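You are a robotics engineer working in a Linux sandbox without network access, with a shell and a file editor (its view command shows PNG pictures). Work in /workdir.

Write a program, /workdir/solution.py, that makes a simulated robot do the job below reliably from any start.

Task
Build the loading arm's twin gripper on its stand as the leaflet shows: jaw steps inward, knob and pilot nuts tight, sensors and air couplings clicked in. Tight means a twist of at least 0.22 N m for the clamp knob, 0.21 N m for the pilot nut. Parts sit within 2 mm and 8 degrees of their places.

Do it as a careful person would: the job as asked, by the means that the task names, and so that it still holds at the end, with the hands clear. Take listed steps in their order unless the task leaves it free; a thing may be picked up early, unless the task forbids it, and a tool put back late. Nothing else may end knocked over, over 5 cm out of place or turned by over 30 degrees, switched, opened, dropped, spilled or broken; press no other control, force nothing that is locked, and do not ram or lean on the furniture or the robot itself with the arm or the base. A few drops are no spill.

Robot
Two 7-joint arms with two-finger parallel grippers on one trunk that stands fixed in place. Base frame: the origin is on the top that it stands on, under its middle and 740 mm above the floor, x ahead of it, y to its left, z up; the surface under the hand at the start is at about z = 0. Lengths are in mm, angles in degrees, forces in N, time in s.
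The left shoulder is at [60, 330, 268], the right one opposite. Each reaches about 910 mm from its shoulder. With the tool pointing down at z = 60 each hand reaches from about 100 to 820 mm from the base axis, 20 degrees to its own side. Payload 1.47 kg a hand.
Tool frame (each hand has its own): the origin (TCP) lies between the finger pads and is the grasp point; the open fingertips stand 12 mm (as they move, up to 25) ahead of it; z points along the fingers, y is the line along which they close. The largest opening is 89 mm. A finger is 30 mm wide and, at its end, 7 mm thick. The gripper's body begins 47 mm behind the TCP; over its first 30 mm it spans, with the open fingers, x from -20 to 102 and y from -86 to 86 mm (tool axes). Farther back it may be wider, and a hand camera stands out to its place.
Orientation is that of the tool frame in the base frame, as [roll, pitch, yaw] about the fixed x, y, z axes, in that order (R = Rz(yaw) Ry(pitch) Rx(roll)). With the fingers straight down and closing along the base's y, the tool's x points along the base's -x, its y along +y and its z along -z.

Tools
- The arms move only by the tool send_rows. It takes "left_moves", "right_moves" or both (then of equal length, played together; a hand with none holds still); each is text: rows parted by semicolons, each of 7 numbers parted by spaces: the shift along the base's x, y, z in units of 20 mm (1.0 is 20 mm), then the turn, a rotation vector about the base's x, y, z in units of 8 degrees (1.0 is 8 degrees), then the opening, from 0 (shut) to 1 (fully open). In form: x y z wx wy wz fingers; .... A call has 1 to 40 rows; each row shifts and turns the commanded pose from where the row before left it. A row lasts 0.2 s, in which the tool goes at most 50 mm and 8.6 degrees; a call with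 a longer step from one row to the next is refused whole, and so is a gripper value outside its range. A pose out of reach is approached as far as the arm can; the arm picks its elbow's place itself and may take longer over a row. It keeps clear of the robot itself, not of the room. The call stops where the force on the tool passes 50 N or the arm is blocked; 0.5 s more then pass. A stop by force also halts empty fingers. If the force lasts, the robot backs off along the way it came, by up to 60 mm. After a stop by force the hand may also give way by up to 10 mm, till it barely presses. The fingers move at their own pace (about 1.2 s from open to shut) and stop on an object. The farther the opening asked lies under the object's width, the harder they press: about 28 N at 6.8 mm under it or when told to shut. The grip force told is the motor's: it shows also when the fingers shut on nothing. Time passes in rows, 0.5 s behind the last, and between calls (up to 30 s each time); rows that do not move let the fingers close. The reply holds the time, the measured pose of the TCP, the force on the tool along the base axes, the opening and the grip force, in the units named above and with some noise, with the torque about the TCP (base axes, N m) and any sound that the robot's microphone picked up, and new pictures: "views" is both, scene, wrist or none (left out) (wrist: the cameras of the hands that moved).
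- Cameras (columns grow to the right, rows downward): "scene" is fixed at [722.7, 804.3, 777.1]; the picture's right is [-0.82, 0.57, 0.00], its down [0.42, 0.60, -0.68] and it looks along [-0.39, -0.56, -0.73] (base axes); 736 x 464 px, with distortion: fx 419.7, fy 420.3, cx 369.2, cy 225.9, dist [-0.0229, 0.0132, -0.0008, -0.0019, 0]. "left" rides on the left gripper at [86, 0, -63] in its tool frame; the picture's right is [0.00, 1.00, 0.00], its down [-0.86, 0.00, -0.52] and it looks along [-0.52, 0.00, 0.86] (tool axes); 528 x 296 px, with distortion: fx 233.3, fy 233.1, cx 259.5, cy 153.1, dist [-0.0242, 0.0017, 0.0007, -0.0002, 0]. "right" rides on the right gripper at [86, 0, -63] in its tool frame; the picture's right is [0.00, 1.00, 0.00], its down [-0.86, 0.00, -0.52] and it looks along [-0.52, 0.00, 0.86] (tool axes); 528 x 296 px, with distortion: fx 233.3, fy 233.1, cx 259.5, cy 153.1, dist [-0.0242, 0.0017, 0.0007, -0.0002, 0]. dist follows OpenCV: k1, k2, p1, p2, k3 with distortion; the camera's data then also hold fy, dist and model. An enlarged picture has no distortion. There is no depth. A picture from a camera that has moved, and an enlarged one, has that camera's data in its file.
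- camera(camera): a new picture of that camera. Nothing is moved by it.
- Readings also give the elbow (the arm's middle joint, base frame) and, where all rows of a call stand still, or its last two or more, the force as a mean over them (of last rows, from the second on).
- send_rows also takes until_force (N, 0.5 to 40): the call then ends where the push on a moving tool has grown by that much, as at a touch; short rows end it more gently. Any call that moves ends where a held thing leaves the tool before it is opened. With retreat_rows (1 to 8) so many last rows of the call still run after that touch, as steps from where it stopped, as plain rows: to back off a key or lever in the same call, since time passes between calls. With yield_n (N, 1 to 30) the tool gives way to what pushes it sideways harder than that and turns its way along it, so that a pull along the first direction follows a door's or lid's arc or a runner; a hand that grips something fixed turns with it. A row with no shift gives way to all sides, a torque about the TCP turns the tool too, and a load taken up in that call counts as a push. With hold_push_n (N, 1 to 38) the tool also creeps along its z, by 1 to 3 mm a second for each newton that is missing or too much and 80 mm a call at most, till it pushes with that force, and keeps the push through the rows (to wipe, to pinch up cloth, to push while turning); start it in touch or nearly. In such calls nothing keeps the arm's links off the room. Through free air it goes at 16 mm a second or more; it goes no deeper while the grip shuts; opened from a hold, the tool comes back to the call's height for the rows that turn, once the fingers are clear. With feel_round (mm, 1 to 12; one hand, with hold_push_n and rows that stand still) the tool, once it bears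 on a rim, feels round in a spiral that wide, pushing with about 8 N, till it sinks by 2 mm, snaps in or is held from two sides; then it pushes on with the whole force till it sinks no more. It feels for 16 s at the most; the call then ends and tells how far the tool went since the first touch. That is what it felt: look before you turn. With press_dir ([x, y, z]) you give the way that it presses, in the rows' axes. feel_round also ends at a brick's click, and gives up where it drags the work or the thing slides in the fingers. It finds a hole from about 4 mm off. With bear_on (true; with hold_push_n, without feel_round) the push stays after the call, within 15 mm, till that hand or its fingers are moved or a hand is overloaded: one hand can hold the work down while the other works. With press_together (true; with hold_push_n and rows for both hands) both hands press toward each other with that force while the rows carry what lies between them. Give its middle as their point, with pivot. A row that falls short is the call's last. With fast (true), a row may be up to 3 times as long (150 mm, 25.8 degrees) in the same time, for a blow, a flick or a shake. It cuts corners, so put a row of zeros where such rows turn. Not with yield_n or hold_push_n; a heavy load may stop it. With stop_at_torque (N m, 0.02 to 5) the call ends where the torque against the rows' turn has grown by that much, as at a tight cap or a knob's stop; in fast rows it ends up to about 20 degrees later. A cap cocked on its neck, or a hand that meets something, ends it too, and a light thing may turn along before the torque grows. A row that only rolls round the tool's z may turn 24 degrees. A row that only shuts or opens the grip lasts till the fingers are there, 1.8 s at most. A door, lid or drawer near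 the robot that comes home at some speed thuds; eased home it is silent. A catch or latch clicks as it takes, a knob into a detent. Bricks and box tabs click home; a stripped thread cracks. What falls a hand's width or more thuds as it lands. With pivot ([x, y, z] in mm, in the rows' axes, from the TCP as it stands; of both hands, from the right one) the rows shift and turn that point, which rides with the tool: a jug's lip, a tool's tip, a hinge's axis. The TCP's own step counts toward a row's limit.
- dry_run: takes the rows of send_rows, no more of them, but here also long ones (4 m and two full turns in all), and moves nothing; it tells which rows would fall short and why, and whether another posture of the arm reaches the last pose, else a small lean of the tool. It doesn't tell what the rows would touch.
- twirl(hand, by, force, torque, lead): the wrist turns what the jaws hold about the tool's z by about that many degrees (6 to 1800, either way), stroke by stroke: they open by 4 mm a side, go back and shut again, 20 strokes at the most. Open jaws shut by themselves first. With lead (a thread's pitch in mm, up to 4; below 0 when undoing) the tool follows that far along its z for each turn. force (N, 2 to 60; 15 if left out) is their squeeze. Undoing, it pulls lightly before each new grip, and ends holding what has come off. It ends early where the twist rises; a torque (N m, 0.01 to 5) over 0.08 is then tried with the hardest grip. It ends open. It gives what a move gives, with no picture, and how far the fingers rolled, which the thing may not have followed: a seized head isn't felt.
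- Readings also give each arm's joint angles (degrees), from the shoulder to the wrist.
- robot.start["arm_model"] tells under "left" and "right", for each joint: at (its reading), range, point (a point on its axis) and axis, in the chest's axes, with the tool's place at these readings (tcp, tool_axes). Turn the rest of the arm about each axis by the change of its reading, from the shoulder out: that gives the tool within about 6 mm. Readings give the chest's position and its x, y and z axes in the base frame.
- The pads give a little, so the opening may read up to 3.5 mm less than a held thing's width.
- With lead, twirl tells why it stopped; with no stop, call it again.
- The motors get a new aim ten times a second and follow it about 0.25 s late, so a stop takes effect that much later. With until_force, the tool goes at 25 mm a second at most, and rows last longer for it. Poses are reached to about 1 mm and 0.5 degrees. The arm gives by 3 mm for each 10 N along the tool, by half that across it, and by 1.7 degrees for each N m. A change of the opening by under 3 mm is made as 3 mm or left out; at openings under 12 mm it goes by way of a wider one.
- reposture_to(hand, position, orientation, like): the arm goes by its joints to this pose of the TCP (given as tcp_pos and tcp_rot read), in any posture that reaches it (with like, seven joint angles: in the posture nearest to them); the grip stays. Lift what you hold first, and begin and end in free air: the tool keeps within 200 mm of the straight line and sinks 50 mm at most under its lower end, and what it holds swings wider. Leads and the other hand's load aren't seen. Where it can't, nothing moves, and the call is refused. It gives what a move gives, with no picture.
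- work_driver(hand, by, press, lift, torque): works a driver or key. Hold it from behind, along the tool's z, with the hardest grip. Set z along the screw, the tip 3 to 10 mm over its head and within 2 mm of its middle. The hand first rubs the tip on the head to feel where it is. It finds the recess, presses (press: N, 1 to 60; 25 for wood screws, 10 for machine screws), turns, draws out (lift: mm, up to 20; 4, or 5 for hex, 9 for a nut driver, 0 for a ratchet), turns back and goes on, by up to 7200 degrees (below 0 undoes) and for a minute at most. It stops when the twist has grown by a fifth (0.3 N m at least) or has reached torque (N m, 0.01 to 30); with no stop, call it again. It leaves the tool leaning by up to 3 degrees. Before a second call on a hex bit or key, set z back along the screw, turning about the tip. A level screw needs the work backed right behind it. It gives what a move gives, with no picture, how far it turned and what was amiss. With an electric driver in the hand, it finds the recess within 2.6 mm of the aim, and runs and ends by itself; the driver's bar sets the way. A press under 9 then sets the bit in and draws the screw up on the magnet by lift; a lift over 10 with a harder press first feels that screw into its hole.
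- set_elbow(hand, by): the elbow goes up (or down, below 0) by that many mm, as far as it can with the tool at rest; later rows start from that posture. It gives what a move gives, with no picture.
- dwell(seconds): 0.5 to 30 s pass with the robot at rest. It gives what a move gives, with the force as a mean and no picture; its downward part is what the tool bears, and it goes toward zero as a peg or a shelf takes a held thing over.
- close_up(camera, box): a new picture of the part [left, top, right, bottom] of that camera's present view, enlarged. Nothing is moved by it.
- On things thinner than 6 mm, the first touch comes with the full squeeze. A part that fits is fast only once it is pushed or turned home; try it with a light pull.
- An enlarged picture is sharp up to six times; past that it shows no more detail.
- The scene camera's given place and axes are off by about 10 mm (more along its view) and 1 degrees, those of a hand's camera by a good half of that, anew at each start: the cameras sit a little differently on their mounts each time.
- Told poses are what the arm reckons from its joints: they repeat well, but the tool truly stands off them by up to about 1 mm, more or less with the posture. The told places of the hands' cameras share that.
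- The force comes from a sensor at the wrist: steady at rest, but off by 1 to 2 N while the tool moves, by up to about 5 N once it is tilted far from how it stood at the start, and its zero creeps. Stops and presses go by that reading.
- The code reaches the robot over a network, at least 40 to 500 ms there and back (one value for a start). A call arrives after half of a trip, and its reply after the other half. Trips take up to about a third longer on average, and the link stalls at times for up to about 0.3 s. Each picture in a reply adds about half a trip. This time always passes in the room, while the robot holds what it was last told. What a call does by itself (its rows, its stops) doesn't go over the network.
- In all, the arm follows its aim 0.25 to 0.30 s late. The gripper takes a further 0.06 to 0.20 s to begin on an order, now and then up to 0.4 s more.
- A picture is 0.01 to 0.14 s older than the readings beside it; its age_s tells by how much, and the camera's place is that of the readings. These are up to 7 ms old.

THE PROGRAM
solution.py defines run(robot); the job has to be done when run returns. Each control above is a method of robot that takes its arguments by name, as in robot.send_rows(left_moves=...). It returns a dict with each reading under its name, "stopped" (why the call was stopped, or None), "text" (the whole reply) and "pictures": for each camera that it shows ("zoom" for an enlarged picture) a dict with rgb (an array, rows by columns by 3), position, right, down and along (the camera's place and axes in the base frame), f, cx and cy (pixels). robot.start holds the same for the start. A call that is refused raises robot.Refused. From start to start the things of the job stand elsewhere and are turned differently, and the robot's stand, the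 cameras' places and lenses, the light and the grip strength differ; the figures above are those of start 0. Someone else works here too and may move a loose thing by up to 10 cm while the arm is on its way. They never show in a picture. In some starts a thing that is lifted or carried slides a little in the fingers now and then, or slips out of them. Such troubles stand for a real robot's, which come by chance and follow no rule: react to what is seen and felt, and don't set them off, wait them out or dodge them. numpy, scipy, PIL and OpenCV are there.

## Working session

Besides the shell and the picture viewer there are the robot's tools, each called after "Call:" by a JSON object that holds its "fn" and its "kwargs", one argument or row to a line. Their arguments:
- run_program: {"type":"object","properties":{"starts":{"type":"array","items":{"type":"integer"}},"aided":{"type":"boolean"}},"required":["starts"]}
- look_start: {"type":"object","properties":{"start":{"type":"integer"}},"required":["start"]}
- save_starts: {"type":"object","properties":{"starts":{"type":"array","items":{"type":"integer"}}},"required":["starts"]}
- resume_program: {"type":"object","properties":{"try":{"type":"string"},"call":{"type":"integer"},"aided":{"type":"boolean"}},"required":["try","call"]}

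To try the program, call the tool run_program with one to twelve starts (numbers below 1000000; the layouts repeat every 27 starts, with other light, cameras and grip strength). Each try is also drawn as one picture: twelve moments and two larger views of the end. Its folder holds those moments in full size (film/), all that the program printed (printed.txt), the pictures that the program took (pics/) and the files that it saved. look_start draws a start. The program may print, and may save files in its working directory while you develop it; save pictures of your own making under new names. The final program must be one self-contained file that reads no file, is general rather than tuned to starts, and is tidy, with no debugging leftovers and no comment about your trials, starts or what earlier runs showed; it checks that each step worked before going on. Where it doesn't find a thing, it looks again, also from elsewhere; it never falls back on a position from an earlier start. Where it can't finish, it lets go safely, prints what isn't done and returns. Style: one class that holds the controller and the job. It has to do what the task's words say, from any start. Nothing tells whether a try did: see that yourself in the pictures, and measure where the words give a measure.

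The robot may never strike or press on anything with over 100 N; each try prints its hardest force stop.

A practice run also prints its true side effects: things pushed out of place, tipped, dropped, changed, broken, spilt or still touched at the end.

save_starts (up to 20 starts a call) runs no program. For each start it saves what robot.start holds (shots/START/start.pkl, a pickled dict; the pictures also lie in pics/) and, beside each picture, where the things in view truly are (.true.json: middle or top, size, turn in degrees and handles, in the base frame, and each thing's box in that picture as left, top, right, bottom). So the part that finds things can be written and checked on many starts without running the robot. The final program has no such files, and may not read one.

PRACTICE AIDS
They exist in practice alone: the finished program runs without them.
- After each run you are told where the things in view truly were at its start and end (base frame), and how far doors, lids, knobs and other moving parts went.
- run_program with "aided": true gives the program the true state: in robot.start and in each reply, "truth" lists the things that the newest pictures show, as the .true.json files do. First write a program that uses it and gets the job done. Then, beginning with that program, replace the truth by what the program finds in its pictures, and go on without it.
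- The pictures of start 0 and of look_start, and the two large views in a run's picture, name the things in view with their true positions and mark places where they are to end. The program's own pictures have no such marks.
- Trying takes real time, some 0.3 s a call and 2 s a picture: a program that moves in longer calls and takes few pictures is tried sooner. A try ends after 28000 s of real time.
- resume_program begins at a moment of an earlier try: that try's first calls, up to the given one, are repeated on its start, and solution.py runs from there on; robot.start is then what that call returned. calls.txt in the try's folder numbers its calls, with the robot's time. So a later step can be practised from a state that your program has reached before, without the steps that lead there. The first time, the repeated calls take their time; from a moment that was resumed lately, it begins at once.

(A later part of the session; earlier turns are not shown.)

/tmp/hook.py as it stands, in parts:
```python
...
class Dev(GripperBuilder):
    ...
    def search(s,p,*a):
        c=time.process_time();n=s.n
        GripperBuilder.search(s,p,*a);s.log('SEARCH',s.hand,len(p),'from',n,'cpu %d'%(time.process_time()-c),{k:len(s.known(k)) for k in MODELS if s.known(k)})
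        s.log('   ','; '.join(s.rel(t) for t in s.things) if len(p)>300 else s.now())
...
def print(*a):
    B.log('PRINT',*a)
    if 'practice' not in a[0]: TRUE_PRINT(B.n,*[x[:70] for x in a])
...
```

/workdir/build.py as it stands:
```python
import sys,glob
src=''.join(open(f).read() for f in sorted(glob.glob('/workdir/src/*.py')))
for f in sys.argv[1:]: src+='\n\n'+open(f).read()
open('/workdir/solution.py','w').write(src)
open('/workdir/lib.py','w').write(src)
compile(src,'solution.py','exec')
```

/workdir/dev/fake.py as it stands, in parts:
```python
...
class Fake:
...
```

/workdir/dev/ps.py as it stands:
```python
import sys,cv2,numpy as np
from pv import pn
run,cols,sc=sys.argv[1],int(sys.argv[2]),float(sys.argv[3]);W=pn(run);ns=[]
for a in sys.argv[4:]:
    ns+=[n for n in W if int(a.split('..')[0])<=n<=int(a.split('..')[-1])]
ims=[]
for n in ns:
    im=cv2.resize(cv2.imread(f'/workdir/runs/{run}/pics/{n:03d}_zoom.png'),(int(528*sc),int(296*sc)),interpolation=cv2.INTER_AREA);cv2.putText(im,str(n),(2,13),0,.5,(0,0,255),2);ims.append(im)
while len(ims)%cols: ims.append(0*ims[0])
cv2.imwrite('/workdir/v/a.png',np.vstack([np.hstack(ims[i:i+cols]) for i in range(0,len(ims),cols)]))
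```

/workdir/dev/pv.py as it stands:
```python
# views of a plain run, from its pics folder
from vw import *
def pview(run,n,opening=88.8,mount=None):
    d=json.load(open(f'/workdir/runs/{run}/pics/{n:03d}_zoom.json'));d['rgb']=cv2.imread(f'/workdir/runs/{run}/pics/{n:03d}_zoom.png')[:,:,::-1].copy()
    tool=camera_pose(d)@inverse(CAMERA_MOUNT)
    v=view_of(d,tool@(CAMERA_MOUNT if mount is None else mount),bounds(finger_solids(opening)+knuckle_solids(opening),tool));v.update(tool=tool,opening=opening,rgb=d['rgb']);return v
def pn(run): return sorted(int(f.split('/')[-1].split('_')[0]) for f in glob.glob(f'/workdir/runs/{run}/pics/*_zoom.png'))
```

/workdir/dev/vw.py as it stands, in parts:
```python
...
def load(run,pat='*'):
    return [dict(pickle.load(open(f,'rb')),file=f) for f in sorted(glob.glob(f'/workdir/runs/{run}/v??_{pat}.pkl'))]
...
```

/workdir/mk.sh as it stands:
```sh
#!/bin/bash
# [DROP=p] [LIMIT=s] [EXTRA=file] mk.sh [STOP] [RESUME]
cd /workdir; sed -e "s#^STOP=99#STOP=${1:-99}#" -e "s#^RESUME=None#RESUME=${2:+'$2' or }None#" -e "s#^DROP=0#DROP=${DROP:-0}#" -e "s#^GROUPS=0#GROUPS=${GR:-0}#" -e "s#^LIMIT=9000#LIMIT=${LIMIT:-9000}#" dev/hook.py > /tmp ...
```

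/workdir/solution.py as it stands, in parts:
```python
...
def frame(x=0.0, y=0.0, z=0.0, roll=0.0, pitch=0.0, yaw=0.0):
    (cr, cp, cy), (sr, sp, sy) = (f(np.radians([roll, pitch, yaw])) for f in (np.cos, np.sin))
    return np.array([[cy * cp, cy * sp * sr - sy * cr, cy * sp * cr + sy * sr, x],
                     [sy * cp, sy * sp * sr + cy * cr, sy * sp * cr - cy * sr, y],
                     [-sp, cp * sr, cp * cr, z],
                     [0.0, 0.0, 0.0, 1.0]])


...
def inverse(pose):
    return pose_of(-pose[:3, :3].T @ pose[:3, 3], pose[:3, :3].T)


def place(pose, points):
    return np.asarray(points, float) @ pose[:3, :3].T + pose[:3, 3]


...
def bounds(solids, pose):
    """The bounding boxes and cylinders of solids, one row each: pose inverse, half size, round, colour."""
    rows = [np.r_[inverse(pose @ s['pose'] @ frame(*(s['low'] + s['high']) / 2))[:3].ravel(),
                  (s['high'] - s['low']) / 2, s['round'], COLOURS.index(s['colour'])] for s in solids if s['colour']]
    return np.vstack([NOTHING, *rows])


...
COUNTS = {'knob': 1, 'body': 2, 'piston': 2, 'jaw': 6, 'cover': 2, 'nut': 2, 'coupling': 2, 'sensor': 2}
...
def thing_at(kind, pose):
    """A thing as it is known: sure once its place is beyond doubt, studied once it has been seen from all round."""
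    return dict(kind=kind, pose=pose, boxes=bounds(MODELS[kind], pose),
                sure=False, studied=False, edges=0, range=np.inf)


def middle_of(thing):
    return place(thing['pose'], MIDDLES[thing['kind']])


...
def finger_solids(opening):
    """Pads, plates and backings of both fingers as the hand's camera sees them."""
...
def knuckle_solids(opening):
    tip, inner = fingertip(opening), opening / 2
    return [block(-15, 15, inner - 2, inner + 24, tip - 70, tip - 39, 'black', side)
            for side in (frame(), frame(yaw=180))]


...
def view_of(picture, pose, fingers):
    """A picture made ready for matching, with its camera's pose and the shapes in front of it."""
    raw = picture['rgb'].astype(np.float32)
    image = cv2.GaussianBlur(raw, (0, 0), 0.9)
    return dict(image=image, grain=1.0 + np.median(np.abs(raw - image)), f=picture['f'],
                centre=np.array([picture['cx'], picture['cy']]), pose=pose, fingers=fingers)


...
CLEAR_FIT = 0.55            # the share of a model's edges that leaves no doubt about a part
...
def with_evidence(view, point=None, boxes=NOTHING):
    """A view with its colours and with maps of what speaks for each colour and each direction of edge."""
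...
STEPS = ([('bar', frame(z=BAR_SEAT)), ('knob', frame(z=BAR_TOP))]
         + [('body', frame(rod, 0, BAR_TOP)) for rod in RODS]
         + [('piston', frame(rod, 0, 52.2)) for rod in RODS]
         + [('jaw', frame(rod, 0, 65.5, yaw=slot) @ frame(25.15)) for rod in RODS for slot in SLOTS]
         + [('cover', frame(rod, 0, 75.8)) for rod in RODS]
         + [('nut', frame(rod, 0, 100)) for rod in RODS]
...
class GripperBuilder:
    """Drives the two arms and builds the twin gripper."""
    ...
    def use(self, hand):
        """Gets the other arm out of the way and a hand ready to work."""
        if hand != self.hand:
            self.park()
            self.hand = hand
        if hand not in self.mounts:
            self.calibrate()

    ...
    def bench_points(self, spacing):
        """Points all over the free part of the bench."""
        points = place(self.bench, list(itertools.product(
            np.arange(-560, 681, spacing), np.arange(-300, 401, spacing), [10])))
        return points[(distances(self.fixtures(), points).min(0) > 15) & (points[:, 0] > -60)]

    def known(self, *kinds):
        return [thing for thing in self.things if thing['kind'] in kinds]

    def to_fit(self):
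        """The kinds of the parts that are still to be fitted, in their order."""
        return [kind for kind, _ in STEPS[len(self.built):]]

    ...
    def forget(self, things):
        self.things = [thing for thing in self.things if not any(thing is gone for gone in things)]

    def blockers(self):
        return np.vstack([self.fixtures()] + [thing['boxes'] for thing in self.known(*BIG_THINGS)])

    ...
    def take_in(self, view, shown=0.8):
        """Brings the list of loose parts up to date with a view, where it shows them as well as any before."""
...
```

```bash
cd /workdir && sed -n '258,271p;282,386p;1122,1138p;1237,1270p;1349,1392p;2036,2106p' solution.py; grep -n "^TILTED\|^WAYS\|^SEAT_LEAN\|^STANDOFF\|^GRIP" -A1 solution.py | head -30; sed -n 60,100p runs/036_start80021/calls.txt | awk '{printf "%s:%s:%s ", $1,int($2),substr($4,1,4)}'; sed -n 70,200p dev/hook.py | grep -n "RESUME\|STOP\|LIMIT" 
```

```text
def bar_model():
    solids = [block(-161.8, 161.8, -28.9, 28.9, 0, 11.9, 'blue', corner=5),
              hole(4.3, 0, 11.9), hole(4.2, 0, 11.9, -36), hole(3.2, 0, 11.9, 36)]
    for rod in RODS:
        solids.append(post(4, 11.9, 85.8, 'grey', rod, chamfer=1))
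        solids += [post(2.7, 11.9, 17.4, 'grey', rod + x, y, 0.8) for x, y in (polar(20, a) for a in SLOTS)]
    for x in (-SOCKET_X, SOCKET_X):
        solids += [post(9.6, 11.9, 12, 'yellow', x, SOCKET_Y), hole(5.25, 0, 12, x, SOCKET_Y),
                   post(9.6, 11.9, 12, 'white', x, -SOCKET_Y), hole(3.75, 0, 12, x, -SOCKET_Y)]
    return solids


def rack_model():
    holes = [hole(radius, 3, RACK_TOP, x, chamfer=0.5)
             for kind, radius in (('sensor', 5.2), ('coupling', 3.65)) for x in RACK_HOLES[kind]]
    return [block(-85, 85, -18, 18, 0, RACK_TOP, 'white', corner=4)] + holes


MODELS = {
    'stand': stand_model(),
    'rack': rack_model(),
    'rest': [block(-110, -90, -38, 38, 0, 12, 'wood'), block(90, 110, -38, 38, 0, 12, 'wood'),
             block(-90, 90, -8, 8, 0, 6, 'wood')],
    'bar': bar_model(),
    'knob': [post(10, 0, 10, 'grey'), post(17.6, 10, 32, 'black', chamfer=1), hole(4.3, 0, 32, chamfer=1.2)],
    'body': body_model(),
    'piston': [lathe([(9.8, 0), (10.4, 0.6), (10.4, 21.6), (9.8, 22.2)], 'yellow'),
               post(7.9, 22.2, 44.9, 'yellow', chamfer=0.7), hole(4.4, 0, 44.9)],
    'jaw': [block(-13, 12.9, -5.9, 5.9, 0, 9.6, 'black'), block(0.2, 12.9, -5.9, 5.9, 9.6, 17.8, 'black'),
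            block(7.4, 12.9, -5.9, 5.9, 17.8, 28.8, 'black'), hole(2.75, 0, 9.6, -6.6, chamfer=0.6)],
    'cover': [post(24, 0, 4.6, 'red', chamfer=0.75), post(13, 4.6, 23.8, 'red', chamfer=0.75),
              hole(8.3, 0, 23.8)],
    'nut': [lathe([(11.7, 0), (12.5, 0.8), (12.5, 4.1)], 'grey'),
            lathe([(12.6, 4.3), (14.2, 6.1), (14.2, 19.3), (14, 20.5), (12.5, 22)], 'grey'),
            lathe([(5.7, 0), (4.3, 1.4), (4.3, 20.5), (5.8, 22)], None)],
    'coupling': [lathe([(2.7, 0), (3.4, 0.8), (3.4, 10)], 'yellow'), post(8, 10, 15, 'yellow'),
                 post(6.5, 15, 34, 'white'), post(7, 34, 38, 'blue', chamfer=0.8)],
    'sensor': [lathe([(4.1, 0), (4.9, 0.8), (4.9, 9.9)], 'grey'), post(8, 9.9, 13.9, 'grey'),
               post(6.5, 13.9, 35.9, 'yellow'), post(6.5, 35.9, 43.7, 'black', chamfer=1.5)],
}

# How many of each loose part there are, and the ways (roll, pitch) in which it can lie, the usual one first.
COUNTS = {'knob': 1, 'body': 2, 'piston': 2, 'jaw': 6, 'cover': 2, 'nut': 2, 'coupling': 2, 'sensor': 2}
RESTING = {
    'bar': [(0, 0)],
    'knob': [(0, 0), (0, 180), (0, 90)],
    'body': [(0, 0), (0, 180), (90, 0)],
    'piston': [(0, 0), (0, 90), (0, 180)],
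    'jaw': [(0, 0), (90, 0), (-90, 0), (0, 90), (0, -136.7)],
    'cover': [(0, 0), (0, 180), (0, 120)],
    'nut': [(0, 0), (0, 90), (0, 180)],
    'coupling': [(0, 93.5), (0, 180)],
    'sensor': [(0, 93), (0, 180)],
}
# Ways in which a part can be let go so that it settles on its base.
TILTED = {'jaw': [(0, 18), (0, -22), (0, -40)], 'cover': [(0, 20), (0, 40)], 'body': [(20, 0)], 'knob': [(0, 12)]}
CORNERS = {kind: np.vstack([place(solid['pose'], solid['corners']) for solid in solids if solid['colour']])
           for kind, solids in MODELS.items()}
MIDDLES = {kind: np.array([0, 0, corners[:, 2].max() / 2]) for kind, corners in CORNERS.items()}


def rested(kind, rotation, spot):
    """The pose of a thing with that rotation whose middle is over a spot, and which touches the spot's level."""
    middle = rotation @ MIDDLES[kind]
    return pose_of([spot[0] - middle[0], spot[1] - middle[1], spot[2] - (CORNERS[kind] @ rotation[2]).min()], rotation)


def period(kind, roll, pitch):
    """The turn on the bench after which a part that lies that way looks the same."""
    return 360 if kind in ('bar', 'jaw') or (roll + pitch) % 180 else 120 if kind == 'body' else 1


@functools.lru_cache(maxsize=None)
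def filling(kind):
    """Points that fill a part's material evenly."""
    axes = (np.arange(low + 1, high, 4) for low, high in zip(CORNERS[kind].min(0), CORNERS[kind].max(0)))
    points = np.array(list(itertools.product(*axes)))
    return points[within(MODELS[kind], points)]


@functools.lru_cache(maxsize=None)
def attitudes(kind, *ways):
    """The rotations of a loose part that lies in some of the ways in which it can, or in any."""
    return [frame(0, 0, 0, *way, yaw)[:3, :3]
            for way in ways or RESTING[kind] for yaw in range(0, period(kind, *way), 15)]


@functools.lru_cache(maxsize=None)
def all_attitudes(kind):
    """Rotations spread evenly over all that a part can have."""
    return [(frame(pitch=pitch, yaw=yaw) @ frame(yaw=spin))[:3, :3]
            for pitch in range(0, 181, 18)
            for yaw in np.linspace(0, 360, max(1, round(polar(20, pitch)[1])), endpoint=False)
            for spin in range(0, period(kind, 0, 0), 20)]


def thing_at(kind, pose):
    """A thing as it is known: sure once its place is beyond doubt, studied once it has been seen from all round."""
    return dict(kind=kind, pose=pose, boxes=bounds(MODELS[kind], pose),
                sure=False, studied=False, edges=0, range=np.inf)


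def middle_of(thing):
    return place(thing['pose'], MIDDLES[thing['kind']])


def upset(kind, pose):
    """By how much a part is tipped from the way in which it usually lies."""
    return abs(tilt(pose) - RESTING[kind][0][1])


def lies_as_usual(kind, pose):
    return upset(kind, pose) < 10


# The leaflet's face with its printed frames, and the room that it takes on its easel, from the middle of its foot.
FACE = frame(roll=60)
def fallen_bar(views, footprint, boxes):
    """The bar where it has fallen on other things, at any height and slant; or None."""
    views = views_of(views, 'bar', raised(footprint, 20), boxes, 0.3)
    if not views:
        return None
    poses = [footprint @ frame(z=20, yaw=flip + turned) @ frame(roll=roll, pitch=pitch) for flip, turned, roll, pitch
             in itertools.product((0, 180), (-5, 0, 5), (0, -18, 18, -36, 36), (0, -6, 6))]
    poses = centred(views, 'bar', centred(views, 'bar', poses, 30, 36, False), 6, 8, True)
    return best_fit(views, 'bar', poses, boxes)


def lies_about(kind, pose):
    """The poses to try for a big thing whose footprint is roughly known."""
    lies = [(12, 0), (0, 0), (9.5, 18), (9.5, -18)] if kind == 'bar' else [(0, 0)]
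    return [pose @ frame(yaw=flip + turned) @ frame(z=height, roll=roll)
            for flip in (0, 180) for turned in (0, -2.5, 2.5) for height, roll in lies]

def spins(kind):
    """The turns about its own axis that leave a part as it is."""
    count = {'bar': 1, 'jaw': 1, 'body': 3}.get(kind, 24)
    return np.array([frame(yaw=360 * i / count) for i in range(count)])


@functools.lru_cache(maxsize=None)
def grips(kind):
    """The ways to hold a kind of part: the tool's pose in the part's frame, the width and a cost."""
    found, boxes = [], bounds(MODELS[kind], frame())
    is_round = len(spins(kind)) > 3
    for point, closing, width, hold_cost in HOLDS[kind]:
        angles = (0, 5) if is_round and closing is UPRIGHT else range(0, 360, 10)
        flips = (0,) if is_round and closing is ACROSS else (0, 180)
        tip, bulk = fingertip(width), hand_balls(width)[hand_balls(width)[:, 3] > 1]
        pads = [(x, side * (width / 2 + 1), tip - z) for x in range(-15, 16, 3) for z in range(0, 38, 3)
                for side in (-1, 1)]
        for flip, angle, (across, depth, cost) in itertools.product(flips, angles, PAD_SPOTS):
            if kind in SCREWS and closing is ACROSS and across and not angle:
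                continue
            pose = frame(*point) @ closing @ frame(pitch=angle, yaw=flip) @ frame(across, 0, depth - tip)
            if ((distances(boxes, place(pose, bulk[:, :3])) - bulk[:, 3]).min() > 0
                    and not within(MODELS[kind], place(pose, pads)).any()):
                found.append(dict(pose=pose, width=width, cost=hold_cost + cost))
    return found


@functools.lru_cache(maxsize=None)
def part_points(kind):
    """Points spread through a part, to keep it clear of other things."""
    return np.vstack([place(solid['pose'], list(itertools.product(*(
        np.linspace(low, high, int((high - low) / 18) + 2) for low, high in zip(solid['low'], solid['high'])))))
        for solid in MODELS[kind] if solid['colour']])

def ways_out(thing, boxes):
    """Level shifts that take a part into the open, the best first."""
    outline, found = place(thing['pose'], CORNERS[thing['kind']]) + 1.5 * UP, []
    for shift in (np.r_[polar(60, angle), 0] for angle in range(0, 360, 20)):
        rooms = [distances(boxes, outline + share * shift).min() for share in np.linspace(0, 1, 9)]
        if min(rooms) > min(rooms[0], 0.5) - 1:
            found.append((distances(boxes, (middle_of(thing) + shift) * [[1, 1, 0], [1, 1, 1]]).min(), shift))
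    return [shift for _, shift in sorted(found, key=lambda entry: -entry[0])[:4]]


def presses(thing):
    """Tool poses in which the shut fingertips bear on a part from above, with their costs."""
    middle, face = middle_of(thing), np.array(list(itertools.product((-12, 0, 12), (-7, 0, 7), [fingertip(5)])))
    tops = {(x // 7, y // 7): np.array([x, y, z + 2])
            for x, y, z in sorted(place(thing['pose'], filling(thing['kind'])), key=lambda point: point[2])}
    for lean, yaw, roll in itertools.product((0, 12, 30, 50, 68), range(0, 360, 20), (0, 90, -90)):
        rotation = (frame(pitch=-lean, yaw=yaw) @ frame(yaw=roll) @ DOWNWARD)[:3, :3]
        spots = face @ rotation.T
        for spot, top in itertools.product(spots[spots[:, 2] < spots[:, 2].min() + 5.5], tops.values()):
            if (lean or not roll) and (lean < 20 or spot[2] < spots[:, 2].min() + 1):
                off_centre = 2 * np.hypot(*(top - middle)[:2]) + np.linalg.norm(spot - spots[4]) / 2
                yield lean ** 2 / 100 + off_centre + middle[2] - top[2], pose_of(top - spot, rotation)


def drags(hand, thing, boxes, bias):
    """Plans for dragging a part into the open under the shut fingertips, the best first."""
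    shifts, balls = ways_out(thing, boxes), hand_balls(5)
    near = boxes[distances(boxes, middle_of(thing)[None])[:, 0] < 30]
    for _, tool in sorted(presses(thing) if shifts else [], key=lambda entry: entry[0] + bias(entry[1])):
        if (distances(near, place(tool, balls[:, :3])) - balls[:, 3]).min(initial=np.inf) > 0.7:
            take = stance(hand, tool, 0, STANDOFF, boxes, (0, 0.6, -0.6))
            for shift in shifts if take else ():
                if all(clearance(hand, frame(*share * shift) @ tool, balls, boxes) > 0.7 for share in (0.15, 0.5, 1)):
                    yield dict(hand=hand, thing=thing, take=take, shift=shift)


def ways_to_lay(kind, below=np.inf):
    """The ways to lay a part down that leave it tipped by less than an angle, the best first."""
    odd = sorted((upset(kind, frame(0, 0, 0, *way)), way) for way in RESTING[kind][1:])
    return RESTING[kind][:1] + TILTED.get(kind, []) + [way for angle, way in odd if angle < below]

# ---------------------------------------------------------------- the controller and the job

BIG_THINGS = {'bar': 'blue', 'rack': 'white', 'rest': 'wood'}
    def grasp(self, plan):
        """Comes down round a part and shuts the fingers on it."""
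        thing, tool = plan['thing'], plan['take']['tool']
        kind, grip = thing['kind'], grips(thing['kind'])[plan['grip']]
        over = blend(plan['take']['over'], tool, 0.13)
        self.follow(line(self.aim[self.hand], over) + [over] * 4, plan['take']['opening'])
        self.go(tool, 5, until_force=7)
        around = gap(self.tool(), tool)[0] < 2.5
        if around:
            self.set_fingers(0)
        widths = [grip['width']] if plan['goal'] is None else [hold[2] for hold in HOLDS[kind]]
        if not around or not min(widths) - 4 < self.width() < min(max(widths) + 2.5, plan['take']['opening'] - 2):
            self.shunned.append((self.hand, tool))
            self.lost.append(middle_of(thing))
            thing.update(sure=kind == 'bar', studied=False, edges=0, range=np.inf)
            self.set_fingers(plan['take']['opening'])
            self.go(over, 10, until_force=15)
            raise Setback(f'the fingers do not get round the {kind} as planned')
        self.forget([thing])
        missed = place(inverse(self.tool()), tool[:3, 3]) * [1, 0, 1]
        self.held = dict(kind=kind, grip=grip, width=self.width(), origin=thing['pose'],
                         pose=frame(*missed) @ inverse(grip['pose']))

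    def lift_clear(self, slant):
        """Lifts the held part off its place, drawing it away from whatever stands close to it."""
        start, boxes = self.aim[self.hand], self.obstacles(self.hand)
        balls = self.load_balls(CORNERS[self.held['kind']], self.width())

        def way(shift):
            return [frame(*shift * min(height / 2 - 1, 1) + slant * height, height) @ start
                    for height in (2, 3, 4, 10, 18, 28, 42, 56, 68)]

        def merit(shift):
            rooms = [clearance(self.hand, pose, balls, boxes) for pose in way(shift)[1:]]
            return np.clip(rooms, -2, 3).sum() - np.hypot(*shift) / 8

        shifts = [np.array(polar(length, angle)) for length in (4, 9, 16) for angle in range(0, 360, 45)]
        self.follow(way(max([np.zeros(2)] + shifts, key=merit)))

    def let_go(self, opening, height):
        self.held = None
        self.set_fingers(opening)
        self.rise(height)

    def put_down(self, puts=()):
        """Sets the held part on the bench by the first stance that can be got to; failing all, as it hangs."""
        for put in itertools.islice(itertools.chain(puts, self.ways_down()), 10):
            if self.travel([raised(put['over'], 6)], onward=[put['tool']]):
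                self.go(raised(put['tool'], 14), 5, until_force=9)
                self.go(raised(put['tool'], -2), 1.2, until_force=4)
                self.things.append(dict(thing_at(self.held['kind'], put['goal']), sure=True))
                self.let_go(put['opening'], STANDOFF)
                return
        kind = self.held['kind']
        self.travel([pose_of(spot + 130 * UP, (frame(yaw=yaw) @ self.tool())[:3, :3])
                     for spot in self.free_spots(self.hand, kind) for yaw in (0, 60, -60, 120, -120, 180)])
        self.go(raised(self.aim[self.hand], 10 - self.tool()[2, 3]), 5, until_force=5)
        self.let_go(self.width() + 8, STANDOFF)
        self.lose(kind, 'cannot be set down as planned')

    def ways_down(self):
        """Stances in which the held part, as it sits in the fingers, is put back or laid on the bench."""
        kind, origin, boxes = self.held['kind'], self.held['origin'], self.obstacles(self.hand)
        goals = [origin] if kind == 'bar' or lies_as_usual(kind, origin) and origin[2, 3] < 9.5 else []
        goals += [rested(kind, frame(0, 0, 0, *way, yaw)[:3, :3], spot) for way in RESTING[kind]
                  for spot in self.free_spots(self.hand, kind) for yaw in range(0, period(kind, *way), 30)]
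        grip = dict(self.held['grip'], pose=inverse(self.held['pose']))
        for goal in goals:
            for put in stances(self.hand, kind, goal, boxes, STANDOFF, 75, 30, choice=[grip])[1](0)[:2]:
                yield dict(put, goal=goal)

325:TILTED = {'jaw': [(0, 18), (0, -22), (0, -40)], 'cover': [(0, 20), (0, 40)], 'body': [(20, 0)], 'knob': [(0, 12)]}
326-CORNERS = {kind: np.vstack([place(solid['pose'], solid['corners']) for solid in solids if solid['colour']])
--
1208:SEAT_LEAN = {'bar': 12, 'coupling': 42, 'sensor': 42}
1209-SLIDE_LIMIT = {'bar': 26, 'knob': 1.5, 'nut': 1.5, 'jaw': 1.5}     # the turn in the fingers that a lean can make up for
1210:STANDOFF = 62.0             # the height from which a hand looks at a part before it takes it
1211-HOVER = 22.0                # and over the entry, from which it looks at the seat
60:88:send 61:91:send 62:92:set_ 63:92:clos 64:92:clos 65:93:dry_ 66:95:send 67:96:set_ 68:96:clos 69:96:clos 70:96:dry_ 71:99:send 72:100:set_ 73:100:clos 74:100:clos 75:100:dry_ 76:105:send 77:108:send 78:108:clos 79:108:clos 80:138:dry_ 81:142:send 82:145:send 83:145:clos 84:147:send 85:150:send 86:152:send 87:155:send 88:156:dry_ 89:158:send 90:160:send 91:161:send 92:162:dry_ 93:165:send 94:166:set_ 95:169:send 96:171:set_ 97:171:clos 98:172:dry_ 99:175:send 100:178:send 32:        if len(s.built)>=STOP: raise Enough
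47:        if RESUME:
48:            s.__dict__.update(pickle.load(open(RESUME,'rb')));s.aim={h:s.aim[h] if gap(s.aim[h],s.tool(h))[0]<3 else s.tool(h) for h in HANDS};s.kept=s.searches
51:        if not RESUME: GripperBuilder.survey(s)
53:            g=int(abs(s.stand[0,3])*1000)%5 if not RESUME else s.group;s.group=g;s.log('GROUP',g)
```

```bash
cd /workdir && sed -n '1195,1236p' solution.py; timeout 30 ./py dev/ps.py 036_start80021 4 0.6 88..135
```

```text
STEPS = ([('bar', frame(z=BAR_SEAT)), ('knob', frame(z=BAR_TOP))]
         + [('body', frame(rod, 0, BAR_TOP)) for rod in RODS]
         + [('piston', frame(rod, 0, 52.2)) for rod in RODS]
         + [('jaw', frame(rod, 0, 65.5, yaw=slot) @ frame(25.15)) for rod in RODS for slot in SLOTS]
         + [('cover', frame(rod, 0, 75.8)) for rod in RODS]
         + [('nut', frame(rod, 0, 100)) for rod in RODS]
         + [('coupling', frame(x, -SOCKET_Y, 30)) for x in (-SOCKET_X, SOCKET_X)]
         + [('sensor', frame(x, SOCKET_Y, 30)) for x in (-SOCKET_X, SOCKET_X)])
SCREWS, PLUGS = ('knob', 'nut'), ('coupling', 'sensor')

# How far over its seat a part first meets what guides it, and how far the tool may lean there.
ENTRY = {'bar': 28, 'knob': 16, 'body': 74, 'piston': 62, 'jaw': 10, 'cover': 38, 'nut': 14,
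         'coupling': 10, 'sensor': 10}
SEAT_LEAN = {'bar': 12, 'coupling': 42, 'sensor': 42}
SLIDE_LIMIT = {'bar': 26, 'knob': 1.5, 'nut': 1.5, 'jaw': 1.5}     # the turn in the fingers that a lean can make up for
STANDOFF = 62.0             # the height from which a hand looks at a part before it takes it
HOVER = 22.0                # and over the entry, from which it looks at the seat

# Where the pads can take a part: the point between them, the tool's turn there, the width, and what it costs.
ACROSS, ALONG, UPRIGHT = frame(roll=180), frame(roll=180, yaw=90), frame(roll=90)
HOLDS = {
    'bar': [((0, 0, 12), ACROSS, 58, 0)] + [((x, 0, 6), frame(roll=180 + skew), 58 + bool(skew), 25 + 2 * abs(skew))
                                            for x in (-31, 31) for skew in (0, -10, 10, -17, 17)],
    'knob': [((0, 0, 21), ACROSS, 35, 0), ((0, 0, 16), UPRIGHT, 32, 40)],
    'body': [((0, 7, 27), ALONG, 58, 0)],
    'piston': [((0, 0, 36), ACROSS, 16, 0), ((0, 0, 11), ACROSS, 21, 20), ((0, 0, 22.5), UPRIGHT, 45, 40)],
    'jaw': [((8, 0, 21.5), ACROSS, 12, 0), ((0, 0, 6.5), ALONG, 26, 20), ((10, 0, 14.4), UPRIGHT, 29, 40),
            ((4, 0, 13), ACROSS, 12, 15), ((0, 0, 17.5), ACROSS, 12, 35)]
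    + [((10.2, y, 26), ALONG, 5.5, 30) for y in (-2.5, 2.5)]
    + [((0, 0, 6.5), frame(roll=180, yaw=side * skew), width, 45)
       for skew, width in ((18, 19), (36, 25), (54, 28), (72, 28)) for side in (-1, 1)],
    'cover': [((0, 0, 19), ACROSS, 26, 0), ((0, 0, 2.3), ACROSS, 48, 20)],
    'nut': [((0, 0, 12), ACROSS, 27, 0), ((0, 0, 17), ACROSS, 27, 15), ((0, 0, 6), ACROSS, 27, 15),
            ((0, 0, 11), UPRIGHT, 22, 40)],
    'coupling': [((0, 0, 28), ACROSS, 13, 0), ((0, 0, 12.5), ACROSS, 16, 30), ((0, 0, 19), UPRIGHT, 38, 40)],
    'sensor': [((0, 0, 32), ACROSS, 13, 0), ((0, 0, 12), ACROSS, 16, 30), ((0, 0, 21.8), UPRIGHT, 44, 40)],
}
# Where that point can lie on a pad: across it, back from its tip, and what that costs.
PAD_SPOTS = [(0, 9, 0), (0, 5.5, 6), (0, 4, 12)] + [
    (side * across, depth, cost) for side in (-1, 1) for across, depth, cost in ((9, 6, 10), (11, 4, 16), (12, 3, 26))]
```

View /workdir/v/a.png

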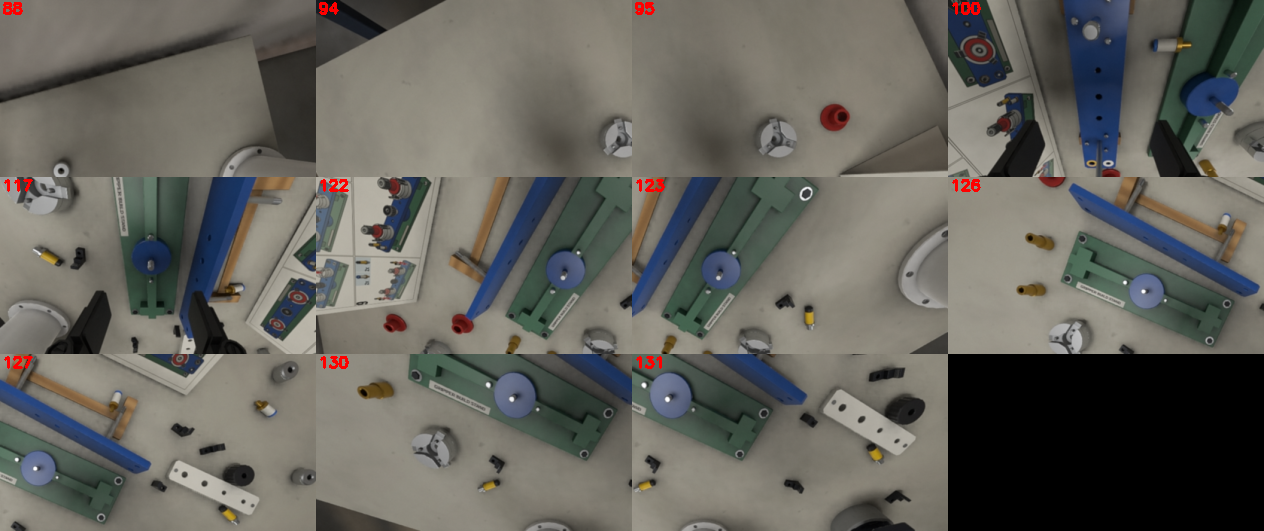

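```bash
cd /workdir && cp solution.py solution_036.py && cp -r src src_036 && f=$(grep -l "def short_of_parts" src/*.py) && g=$(grep -l "def choose" src/*.py) && python3 - "$f" "$g" <<'E'
import sys
f,g=sys.argv[1:]
s=open(f).read()
a="    def blockers(self):\n"
assert s.count(a)==1
s=s.replace(a,'''    def doubt(self, sought):
        """Doubts the known parts of the kind sought, and forgets any kind of which there seem to be too many."""
        for kind in COUNTS:
            things = self.known(kind)
            if kind == sought:
                for thing in things:
                    thing['sure'] = False
            elif sum(thing['sure'] for thing in things) > self.to_fit().count(kind):
                self.forget(things)

'''+a)
open(f,'w').write(s)
s=open(g).read()
a="                self.use(hand)\n                self.search(self.bench_points(40), farthest)\n"
assert s.count(a)==1
s=s.replace(a,"                self.use(hand)\n                self.doubt(kind)\n                self.search(self.bench_points(40), farthest)\n")
open(g,'w').write(s)
E
./py build.py; diff solution.py solution_036.py; cat > /tmp/t13.py <<'E'
from pv import *
from fake import Fake
run='036_start80016';p=np.array([637,-495,15.])
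def show(t): return t['kind'],middle_of(t).round().tolist(),float(round(t['edges'],2)),bool(t['sure'])
for case in ('knob','edge'):
  for fix in (0,1):
    b=GripperBuilder(Fake(0));b.main,b.side='right','left';b.hand='right'
    S=frame(368,-269,0,yaw=-45);b.stand=b.bench=S;b.leaflet=S@frame(0,245);b.built=STEPS[:11]
    b.things=[thing_at('rack',S@frame(295,96)),thing_at('rest',S@frame(0,140))]
    b.things.append(dict(thing_at('knob',frame(637,-495)),sure=True,range=363) if case=='knob' else dict(thing_at('jaw',frame(772,-858)),sure=True,studied=True,edges=.45,range=200))
    if fix: b.doubt('jaw')
    for n in (356,377): b.take_in(with_evidence(pview(run,n),boxes=b.blockers()))
    print(case,fix,[show(t) for t in b.known('jaw','knob')],flush=True)
E
timeout 60 ./py /tmp/t13.py; LIMIT=1980 ./mk.sh 12; grep -n "^STOP\|^LIMIT\|^DROP\|^GROUPS\|^RESUME" solution.py; sed -n 70,200p dev/hook.py | tail -32
```

```text
1712,1721d1711
<     def doubt(self, sought):
<         """Doubts the known parts of the kind sought, and forgets any kind of which there seem to be too many."""
<         for kind in COUNTS:
<             things = self.known(kind)
<             if kind == sought:
<                 for thing in things:
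<                     thing['sure'] = False
<             elif sum(thing['sure'] for thing in things) > self.to_fit().count(kind):
<                 self.forget(things)
< 
1974d1963
<                 self.doubt(kind)
knob 0 [('knob', [637.0, -495.0, 16.0], 0.0, True)]
knob 1 [('jaw', [634.0, -491.0, 14.0], 0.72, False)]
edge 0 [('jaw', [772.0, -858.0, 14.0], 0.45, True)]
edge 1 [('jaw', [772.0, -858.0, 14.0], 0.45, False), ('jaw', [634.0, -491.0, 14.0], 0.72, False)]
2369:RESUME=None
2370:STOP=12
2371:DROP=0
2372:GROUPS=0
2373:LIMIT=1980
            s.log('AFTER',kind,h,[(place(inverse(s.stand),np.array(x['centre'],float)).round(),x.get('tilt')) for x in s.truth if KINDN.get(x['name'])==kind and np.linalg.norm(x['centre']-p)<30])
    def insist(s,step,*a):
        r=GripperBuilder.insist(s,step,*a)
        if not r and a:
            s.log('FAIL',len(s.built),a[0]);s.fails+=((len(s.built),a[0]),)
            if DROP and a[0] in('jaw','coupling','sensor','nut','knob'):
                s.built.append(a);s.drops=0;s.lost.clear();s.recover();return True
        return r
    def leave(s):
        if sys.exc_info()[0] is None: GripperBuilder.leave(s)
    def find_stand(s):
        if RESUME:
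            s.__dict__.update(pickle.load(open(RESUME,'rb')));s.aim={h:s.aim[h] if gap(s.aim[h],s.tool(h))[0]<3 else s.tool(h) for h in HANDS};s.kept=s.searches
        else: GripperBuilder.find_stand(s)
    def survey(s):
        if not RESUME: GripperBuilder.survey(s)
        if GROUPS:
            g=int(abs(s.stand[0,3])*1000)%5 if not RESUME else s.group;s.group=g;s.log('GROUP',g)
            if g>=2: STEPS[:]=STEPS[:4]+(STEPS[12:] if g==2 else STEPS[16:]+STEPS[12:16] if g==3 else STEPS[12:13]+STEPS[14:15]+STEPS[17:19]+STEPS[13:14]+STEPS[15:17]+STEPS[19:])+STEPS[4:12]
import sys
def print(*a):
    B.log('PRINT',*a)
    if 'practice' not in a[0]: TRUE_PRINT(B.n,*[x[:70] for x in a])
def run(robot):
    global B,T0
    T0=time.time();np.set_printoptions(precision=2,suppress=True,linewidth=250,legacy='1.25')
    if 'pictures' not in robot.start: robot.start['pictures']={}
    B=Dev(robot)
    try: B.run()
    except Enough: pass
    except Exception: TRUE_PRINT(traceback.format_exc()[-900:]);B.log('CRASH',traceback.format_exc())
    import resource;TRUE_PRINT('built',len(B.built),B.fails,'t',B.readings['t'],'real',round(time.time()-T0),'cpu',round(time.process_time()),'MB',resource.getrusage(resource.RUSAGE_SELF).ru_maxrss//1024)
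```

Call:
{"fn": "run_program", "kwargs": {
  "starts": [80016],
  "aided": true
}}

```text
start 80016: the program ran to its end; ended at 1291 s after 541 calls; force stops 0; side effects: none; picture: runs/037_start80016/film.png
truly, at the start (base frame, mm): carrier bar middle [467.0, -170.0, 55.0], turned -45.0 degrees; gripper body middle [71.0, -150.0, 18.0], turned 14.0 degrees; wedge piston middle [178.0, -67.0, 23.0], turned 35.0 degrees; jaw cover middle [291.0, 69.0, 12.0], turned -115.0 degrees; stepped jaw middle [637.0, -495.0, 15.0], turned -88.0 degrees; stepped jaw middle [506.0, -458.0, 15.0], turned -118.0 degrees; stepped jaw middle [708.0, -351.0, 15.0], turned -63.0 degrees; gripper body middle [183.0, -255.0, 18.0], turned -50.0 degrees; wedge piston middle [219.0, 81.0, 23.0], turned -148.0 degrees; jaw cover middle [259.0, -88.0, 12.0], turned -149.0 degrees; stepped jaw middle [294.0, -512.0, 15.0], turned -176.0 degrees; stepped jaw middle [447.0, -438.0, 15.0], turned -136.0 degrees; stepped jaw middle [548.0, -379.0, 15.0], turned -66.0 degrees; clamp knob middle [731.0, -297.0, 16.0], turned -57.0 degrees; pilot nut middle [357.0, -460.0, 11.0], turned 134.0 degrees; jaw sensor middle [472.0, -83.0, 7.0], turned -140.0 degrees
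truly, at the end (base frame, mm): carrier bar middle [368.0, -269.0, 71.0], turned -45.0 degrees; gripper body middle [430.0, -327.0, 58.0], turned -45.0 degrees; wedge piston middle [308.0, -208.0, 75.0], turned 81.0 degrees; jaw cover middle [291.0, 69.0, 12.0], turned -115.0 degrees; stepped jaw middle [637.0, -495.0, 15.0], turned -88.0 degrees; stepped jaw middle [404.0, -323.0, 81.0], turned 165.0 degrees; stepped jaw middle [446.0, -311.0, 81.0], turned 45.0 degrees; gripper body middle [310.0, -207.0, 58.0], turned -45.0 degrees; wedge piston middle [428.0, -329.0, 75.0], turned -177.0 degrees; jaw cover middle [259.0, -88.0, 12.0], turned -149.0 degrees; stepped jaw middle [315.0, -232.0, 81.0], turned -75.0 degrees; stepped jaw middle [284.0, -202.0, 81.0], turned 165.0 degrees; stepped jaw middle [326.0, -191.0, 81.0], turned 44.0 degrees; clamp knob middle [368.0, -269.0, 56.0], turned 109.0 degrees; pilot nut middle [357.0, -460.0, 11.0], turned 134.0 degrees; jaw sensor middle [472.0, -83.0, 7.0], turned -140.0 degrees
541 Not fitted: jaw, cover, cover, nut, nut, coupling, coupling, sensor, s
built 11 () t 1290.4 real 1981 cpu 377 MB 368
```

```bash
cd /workdir && ./py build.py; grep -c "class Dev" solution.py; grep -v " \. " runs/037_start80016/log.txt | grep -A1 "SEARCH" | head -4 | cut -c1-1500; echo ....; grep -v " \. " runs/037_start80016/log.txt | sed -n '/STEP 11/,$p' | cut -c1-1100
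```

```text
0
76 111 SEARCH right 450 from 31 cpu 73 {'rack': 1, 'bar': 1, 'knob': 1, 'body': 2, 'piston': 2, 'jaw': 5, 'cover': 2, 'nut': 2, 'coupling': 2, 'sensor': 2}
76 111     bar[  0 141  55] y0 t0 e0.76 c0.00 <T 1 t0>; rack[300  95   8] y0 t0 e0.79 c0.00; sensor[-59 207   8] y14 t93 e0.65 c0.72 <T 2 t93>; nut[ 128 -145   11] y45 t0 e0.62 c0.96 <T 2 t0>; jaw[ 120 -225   14] y-132 t0 e0.64 c0.72 <T 1 t0>; jaw[175 -65  14] y-91 t0 e0.68 c0.57 <T 2 t0>; nut[350  28  11] y45 t0 e0.48 c0.55 <T 281 t0>; coupling[384 164   8] y26 t93 e0.80 c0.56; cover[-294  185   12] y45 t0 e0.69 c0.96 <T 1 t0>; cover[-205   51   12] y45 t0 e0.66 c0.83 <T 0 t0>; body[-140 -125   18] y116 t0 e0.51 c0.83 <T 3 t0>; body[-292 -129   18] y59 t0 e0.56 c0.88 <T 3 t0>; piston[-277    8   22] y45 t0 e0.67 c0.65 <T 1 t0>; piston[-352  143   22] y45 t0 e0.69 c0.63 <T 2 t0>; sensor[47 82  8] y-13 t93 e0.59 c0.67 <T 162 t93>; coupling[10 72  8] y131 t93 e0.68 c0.38; knob[277 236  16] y45 t0 e0.65 c0.76 <T 1 t0>; jaw[299 183  14] y-15 t0 e0.71 c0.68 <T 1 t0>; jaw[205  50  14] y-18 t0 e0.80 c0.80 <T 1 t0>; jaw[232 -35  14] y-75 t0 e0.71 c0.84 <T 1 t0>
--
107 187 SEARCH right 113 from 95 cpu 13 {'rack': 1, 'rest': 1, 'knob': 1, 'body': 2, 'piston': 2, 'jaw': 5, 'cover': 2, 'nut': 2, 'coupling': 2, 'sensor': 2}
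....
322 830 STEP 11 jaw real 1327 cpu 171
371 896 SEARCH right 450 from 322 cpu 45 {'rack': 1, 'rest': 1, 'jaw': 3, 'cover': 2, 'nut': 2, 'coupling': 2, 'sensor': 2}
371 896     rack[300  95   8] y0 t0 e0.79 c0.00; nut[350  28  11] y45 t0 e0.48 c0.55 <T 281 t0>; coupling[384 164   8] y26 t93 e0.80 c0.56; cover[-294  185   12] y45 t0 e0.69 c0.96 <T 1 t0>; cover[-205   51   12] y45 t0 e0.66 c0.83 <T 0 t0>; rest[  0 140   6] y0 t0 e0.61 c0.00; sensor[-58 205   8] y11 t93 e0.65 c0.85 <T 1 t93>; sensor[48 82  8] y-13 t93 e0.77 c0.89 <T 162 t93>; coupling[10 72  8] y131 t93 e0.68 c0.54; nut[ 130 -144   11] y45 t0 e0.49 c0.91 <T 3 t0>; jaw[701 -37   8] y-127 t119 e0.44 c0.86? <T 358 t0>; jaw[ 702 -309    6] y124 t121 e0.42 c0.79? <T 489 t0>; jaw[ 697 -252   12] y-125 t120 e0.42 c0.81? <T 448 t0>
371 896 NOWAY [ 794. -715.   62.]
371 896 NOWAY [ 749. -791.   62.]
382 938 STUDY from 371 cpu 21 jaw[701 -37   8] y-127 t119 e0.44 c0.86? <T 358 t0> => jaw[ 702 -309    6] y124 t121 e0.42 c0.79? <T 489 t0>; jaw[ 697 -252   12] y-125 t120 e0.42 c0.81? <T 448 t0>
382 938 NOWAY [ 561. -957.   60.]
382 938 NOWAY [ 627. -898.   60.]
393 971 STUDY from 382 cpu 15 jaw[ 702 -309    6] y124 t121 e0.42 c0.79? <T 489 t0> => jaw[ 697 -252   12] y-125 t120 e0.42 c0.81? <T 448 t0>; jaw[ 674 -281   84] y-137 t106 e0.44 c0.51 <T 455 t0>
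393 971 CHOOSE cpu 88
397 1000 INSPECT jaw[ 674 -281   84] y-137 t106 e0.44 c0.51 <T 455 t0> -> None 
407 1013 SEARCH right 113 from 397 cpu 12 {'rack': 1, 'rest': 1, 'jaw': 3, 'cover': 2, 'nut': 2, 'coupling': 2, 'sensor': 2}
407 1013     jaw[ 702 -115    9] y120 t124 e0.53 c0.81? <T 382 t0>; jaw[ 704 -255    7] y-120 t124 e0.44 c0.61? <T 455 t0>; jaw[ 706 -318    8] y45 t0 e0.00 c0.00? <T 499 t0>
407 1013 NOWAY [ 746. -768.   63.]
407 1013 NOWAY [ 695. -839.   63.]
417 1036 STUDY from 407 cpu 19 jaw[ 702 -115    9] y120 t124 e0.53 c0.81? <T 382 t0> => jaw[ 704 -255    7] y-120 t124 e0.44 c0.61? <T 455 t0>; jaw[ 706 -318    8] y45 t0 e0.00 c0.00? <T 499 t0>; jaw[697 -97  24] y-46 t72 e0.38 c0.87 <T 370 t0>
436 1086 NOWAY [ 343. -320.  156.]
442 1103 CAL left [ 5.7  6.9 -0.5] [ 368. -269.    0.] -45.11
484 1157 SEARCH left 450 from 442 cpu 39 {'rack': 1, 'rest': 1, 'jaw': 3, 'cover': 2, 'nut': 2, 'coupling': 2, 'sensor': 2}
484 1157     rack[300  95   8] y0 t0 e0.79 c0.00; nut[350  28  11] y45 t0 e0.48 c0.55 <T 281 t0>; coupling[384 164   8] y26 t93 e0.80 c0.56; cover[-205   51   12] y45 t0 e0.66 c0.83 <T 0 t0>; rest[  0 140   6] y0 t0 e0.61 c0.00; sensor[-58 205   8] y11 t93 e0.65 c0.85 <T 1 t93>; sensor[48 82  8] y-13 t93 e0.77 c0.89 <T 162 t93>; coupling[10 72  8] y131 t93 e0.68 c0.54; jaw[697 -97  24] y-46 t72 e0.38 c0.87? <T 370 t0>; cover[-293  184   12] y45 t0 e0.72 c0.86 <T 1 t0>; nut[ 128 -144   11] y45 t0 e0.59 c0.84 <T 1 t0>; jaw[145  34  26] y172 t20 e0.49 c0.18? <T 82 t0>; jaw[-159    7    8] y45 t0 e0.00 c0.00? <T 92 t0>
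497 1205 STUDY from 484 cpu 8 jaw[145  34  26] y172 t20 e0.49 c0.18? <T 82 t0> => jaw[697 -97  24] y-46 t72 e0.38 c0.87? <T 370 t0>; jaw[-159    7    8] y45 t0 e0.00 c0.00? <T 92 t0>
497 1205 STUDY from 497 cpu 0 jaw[697 -97  24] y-46 t72 e0.38 c0.87? <T 370 t0> => jaw[-159    7    8] y45 t0 e0.00 c0.00? <T 92 t0>
511 1234 NOWAY [ 225. -147.  156.]
515 1243 STUDY from 497 cpu 10 jaw[-159    7    8] y45 t0 e0.00 c0.00? <T 92 t0> => 
541 1290 PRINT Not fitted: jaw, cover, cover, nut, nut, coupling, coupling, sensor, sensor.
```

```bash
cd /workdir && f=$(grep -l "def doubt" src/*.py) && python3 - "$f" <<'E'
import sys
f=sys.argv[1];s=open(f).read()
i=s.index("    def doubt(self, sought):");j=s.index("    def blockers(self):")
s=s[:i]+'''    def doubt(self, kind):
        """Doubts the known parts of a kind, and leaves any part that fits poorly to be told anew from the next view."""
        for thing in self.known(*COUNTS):
            if thing['kind'] == kind:
                thing['sure'] = False
            if thing['edges'] < CLEAR_FIT and not thing['studied']:
                thing['range'] = np.inf

'''+s[j:]
open(f,'w').write(s)
E
./py build.py; grep -c "class Dev" solution.py; awk 'length>120' solution.py | wc -l; diff solution.py solution_036.py; cat > /tmp/t14.py <<'E'
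from pv import *
from fake import Fake
import sys
def show(t): return '%s%s e%.2f%s'%(t['kind'],place(inverse(b.stand),middle_of(t)).round().astype(int).tolist(),t['edges'],'' if t['sure'] else '?')
W=[pickle.load(open(f,'rb')) for f in sorted(glob.glob('runs/037_start80016/**/w*.pkl',recursive=True)) if 322<int(f[-8:-4])<=371]
b=GripperBuilder(Fake(0));b.main,b.side='right','left';b.hand='right';w=W[0]
b.stand,b.bench,b.leaflet,b.things,b.built=w['stand'],w['bench'],w['leaflet'],w['things'],STEPS[:11]
if sys.argv[1]=='1': b.doubt('jaw')
for w in W:
    d=dict(w['pic'],rgb=cv2.imdecode(w['pic']['png'],1))
    v=view_of(d,w['tool']@w['mount'],bounds(finger_solids(w['opening'])+knuckle_solids(w['opening']),w['tool']));v.update(tool=w['tool'],opening=w['opening'])
    b.take_in(with_evidence(v,boxes=b.blockers()))
print('doubt',sys.argv[1],len(W),'views:','; '.join(show(t) for t in b.known(*COUNTS)))
E
(timeout 70 ./py /tmp/t14.py 0 > /tmp/o0 2>&1 &); timeout 70 ./py /tmp/t14.py 1; sleep 2; cat /tmp/o0
```

```text
0
0
1712,1719d1711
<     def doubt(self, kind):
<         """Doubts the known parts of a kind, and leaves any part that fits poorly to be told anew from the next view."""
<         for thing in self.known(*COUNTS):
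<             if thing['kind'] == kind:
<                 thing['sure'] = False
<             if thing['edges'] < CLEAR_FIT and not thing['studied']:
<                 thing['range'] = np.inf
< 
1972d1963
<                 self.doubt(kind)
doubt 1 18 views: coupling[384, 164, 8] e0.80; cover[-294, 185, 12] e0.69; cover[-205, 51, 12] e0.66; sensor[-58, 205, 8] e0.65; sensor[48, 82, 8] e0.77; coupling[10, 72, 8] e0.68; jaw[351, 31, 14] e0.73?; nut[235, 137, 11] e0.60?; nut[130, -144, 11] e0.49
doubt 0 18 views: nut[350, 28, 11] e0.48; coupling[384, 164, 8] e0.80; cover[-294, 185, 12] e0.69; cover[-205, 51, 12] e0.66; sensor[-58, 205, 8] e0.65; sensor[48, 82, 8] e0.77; coupling[10, 72, 8] e0.68; nut[130, -144, 11] e0.49
```

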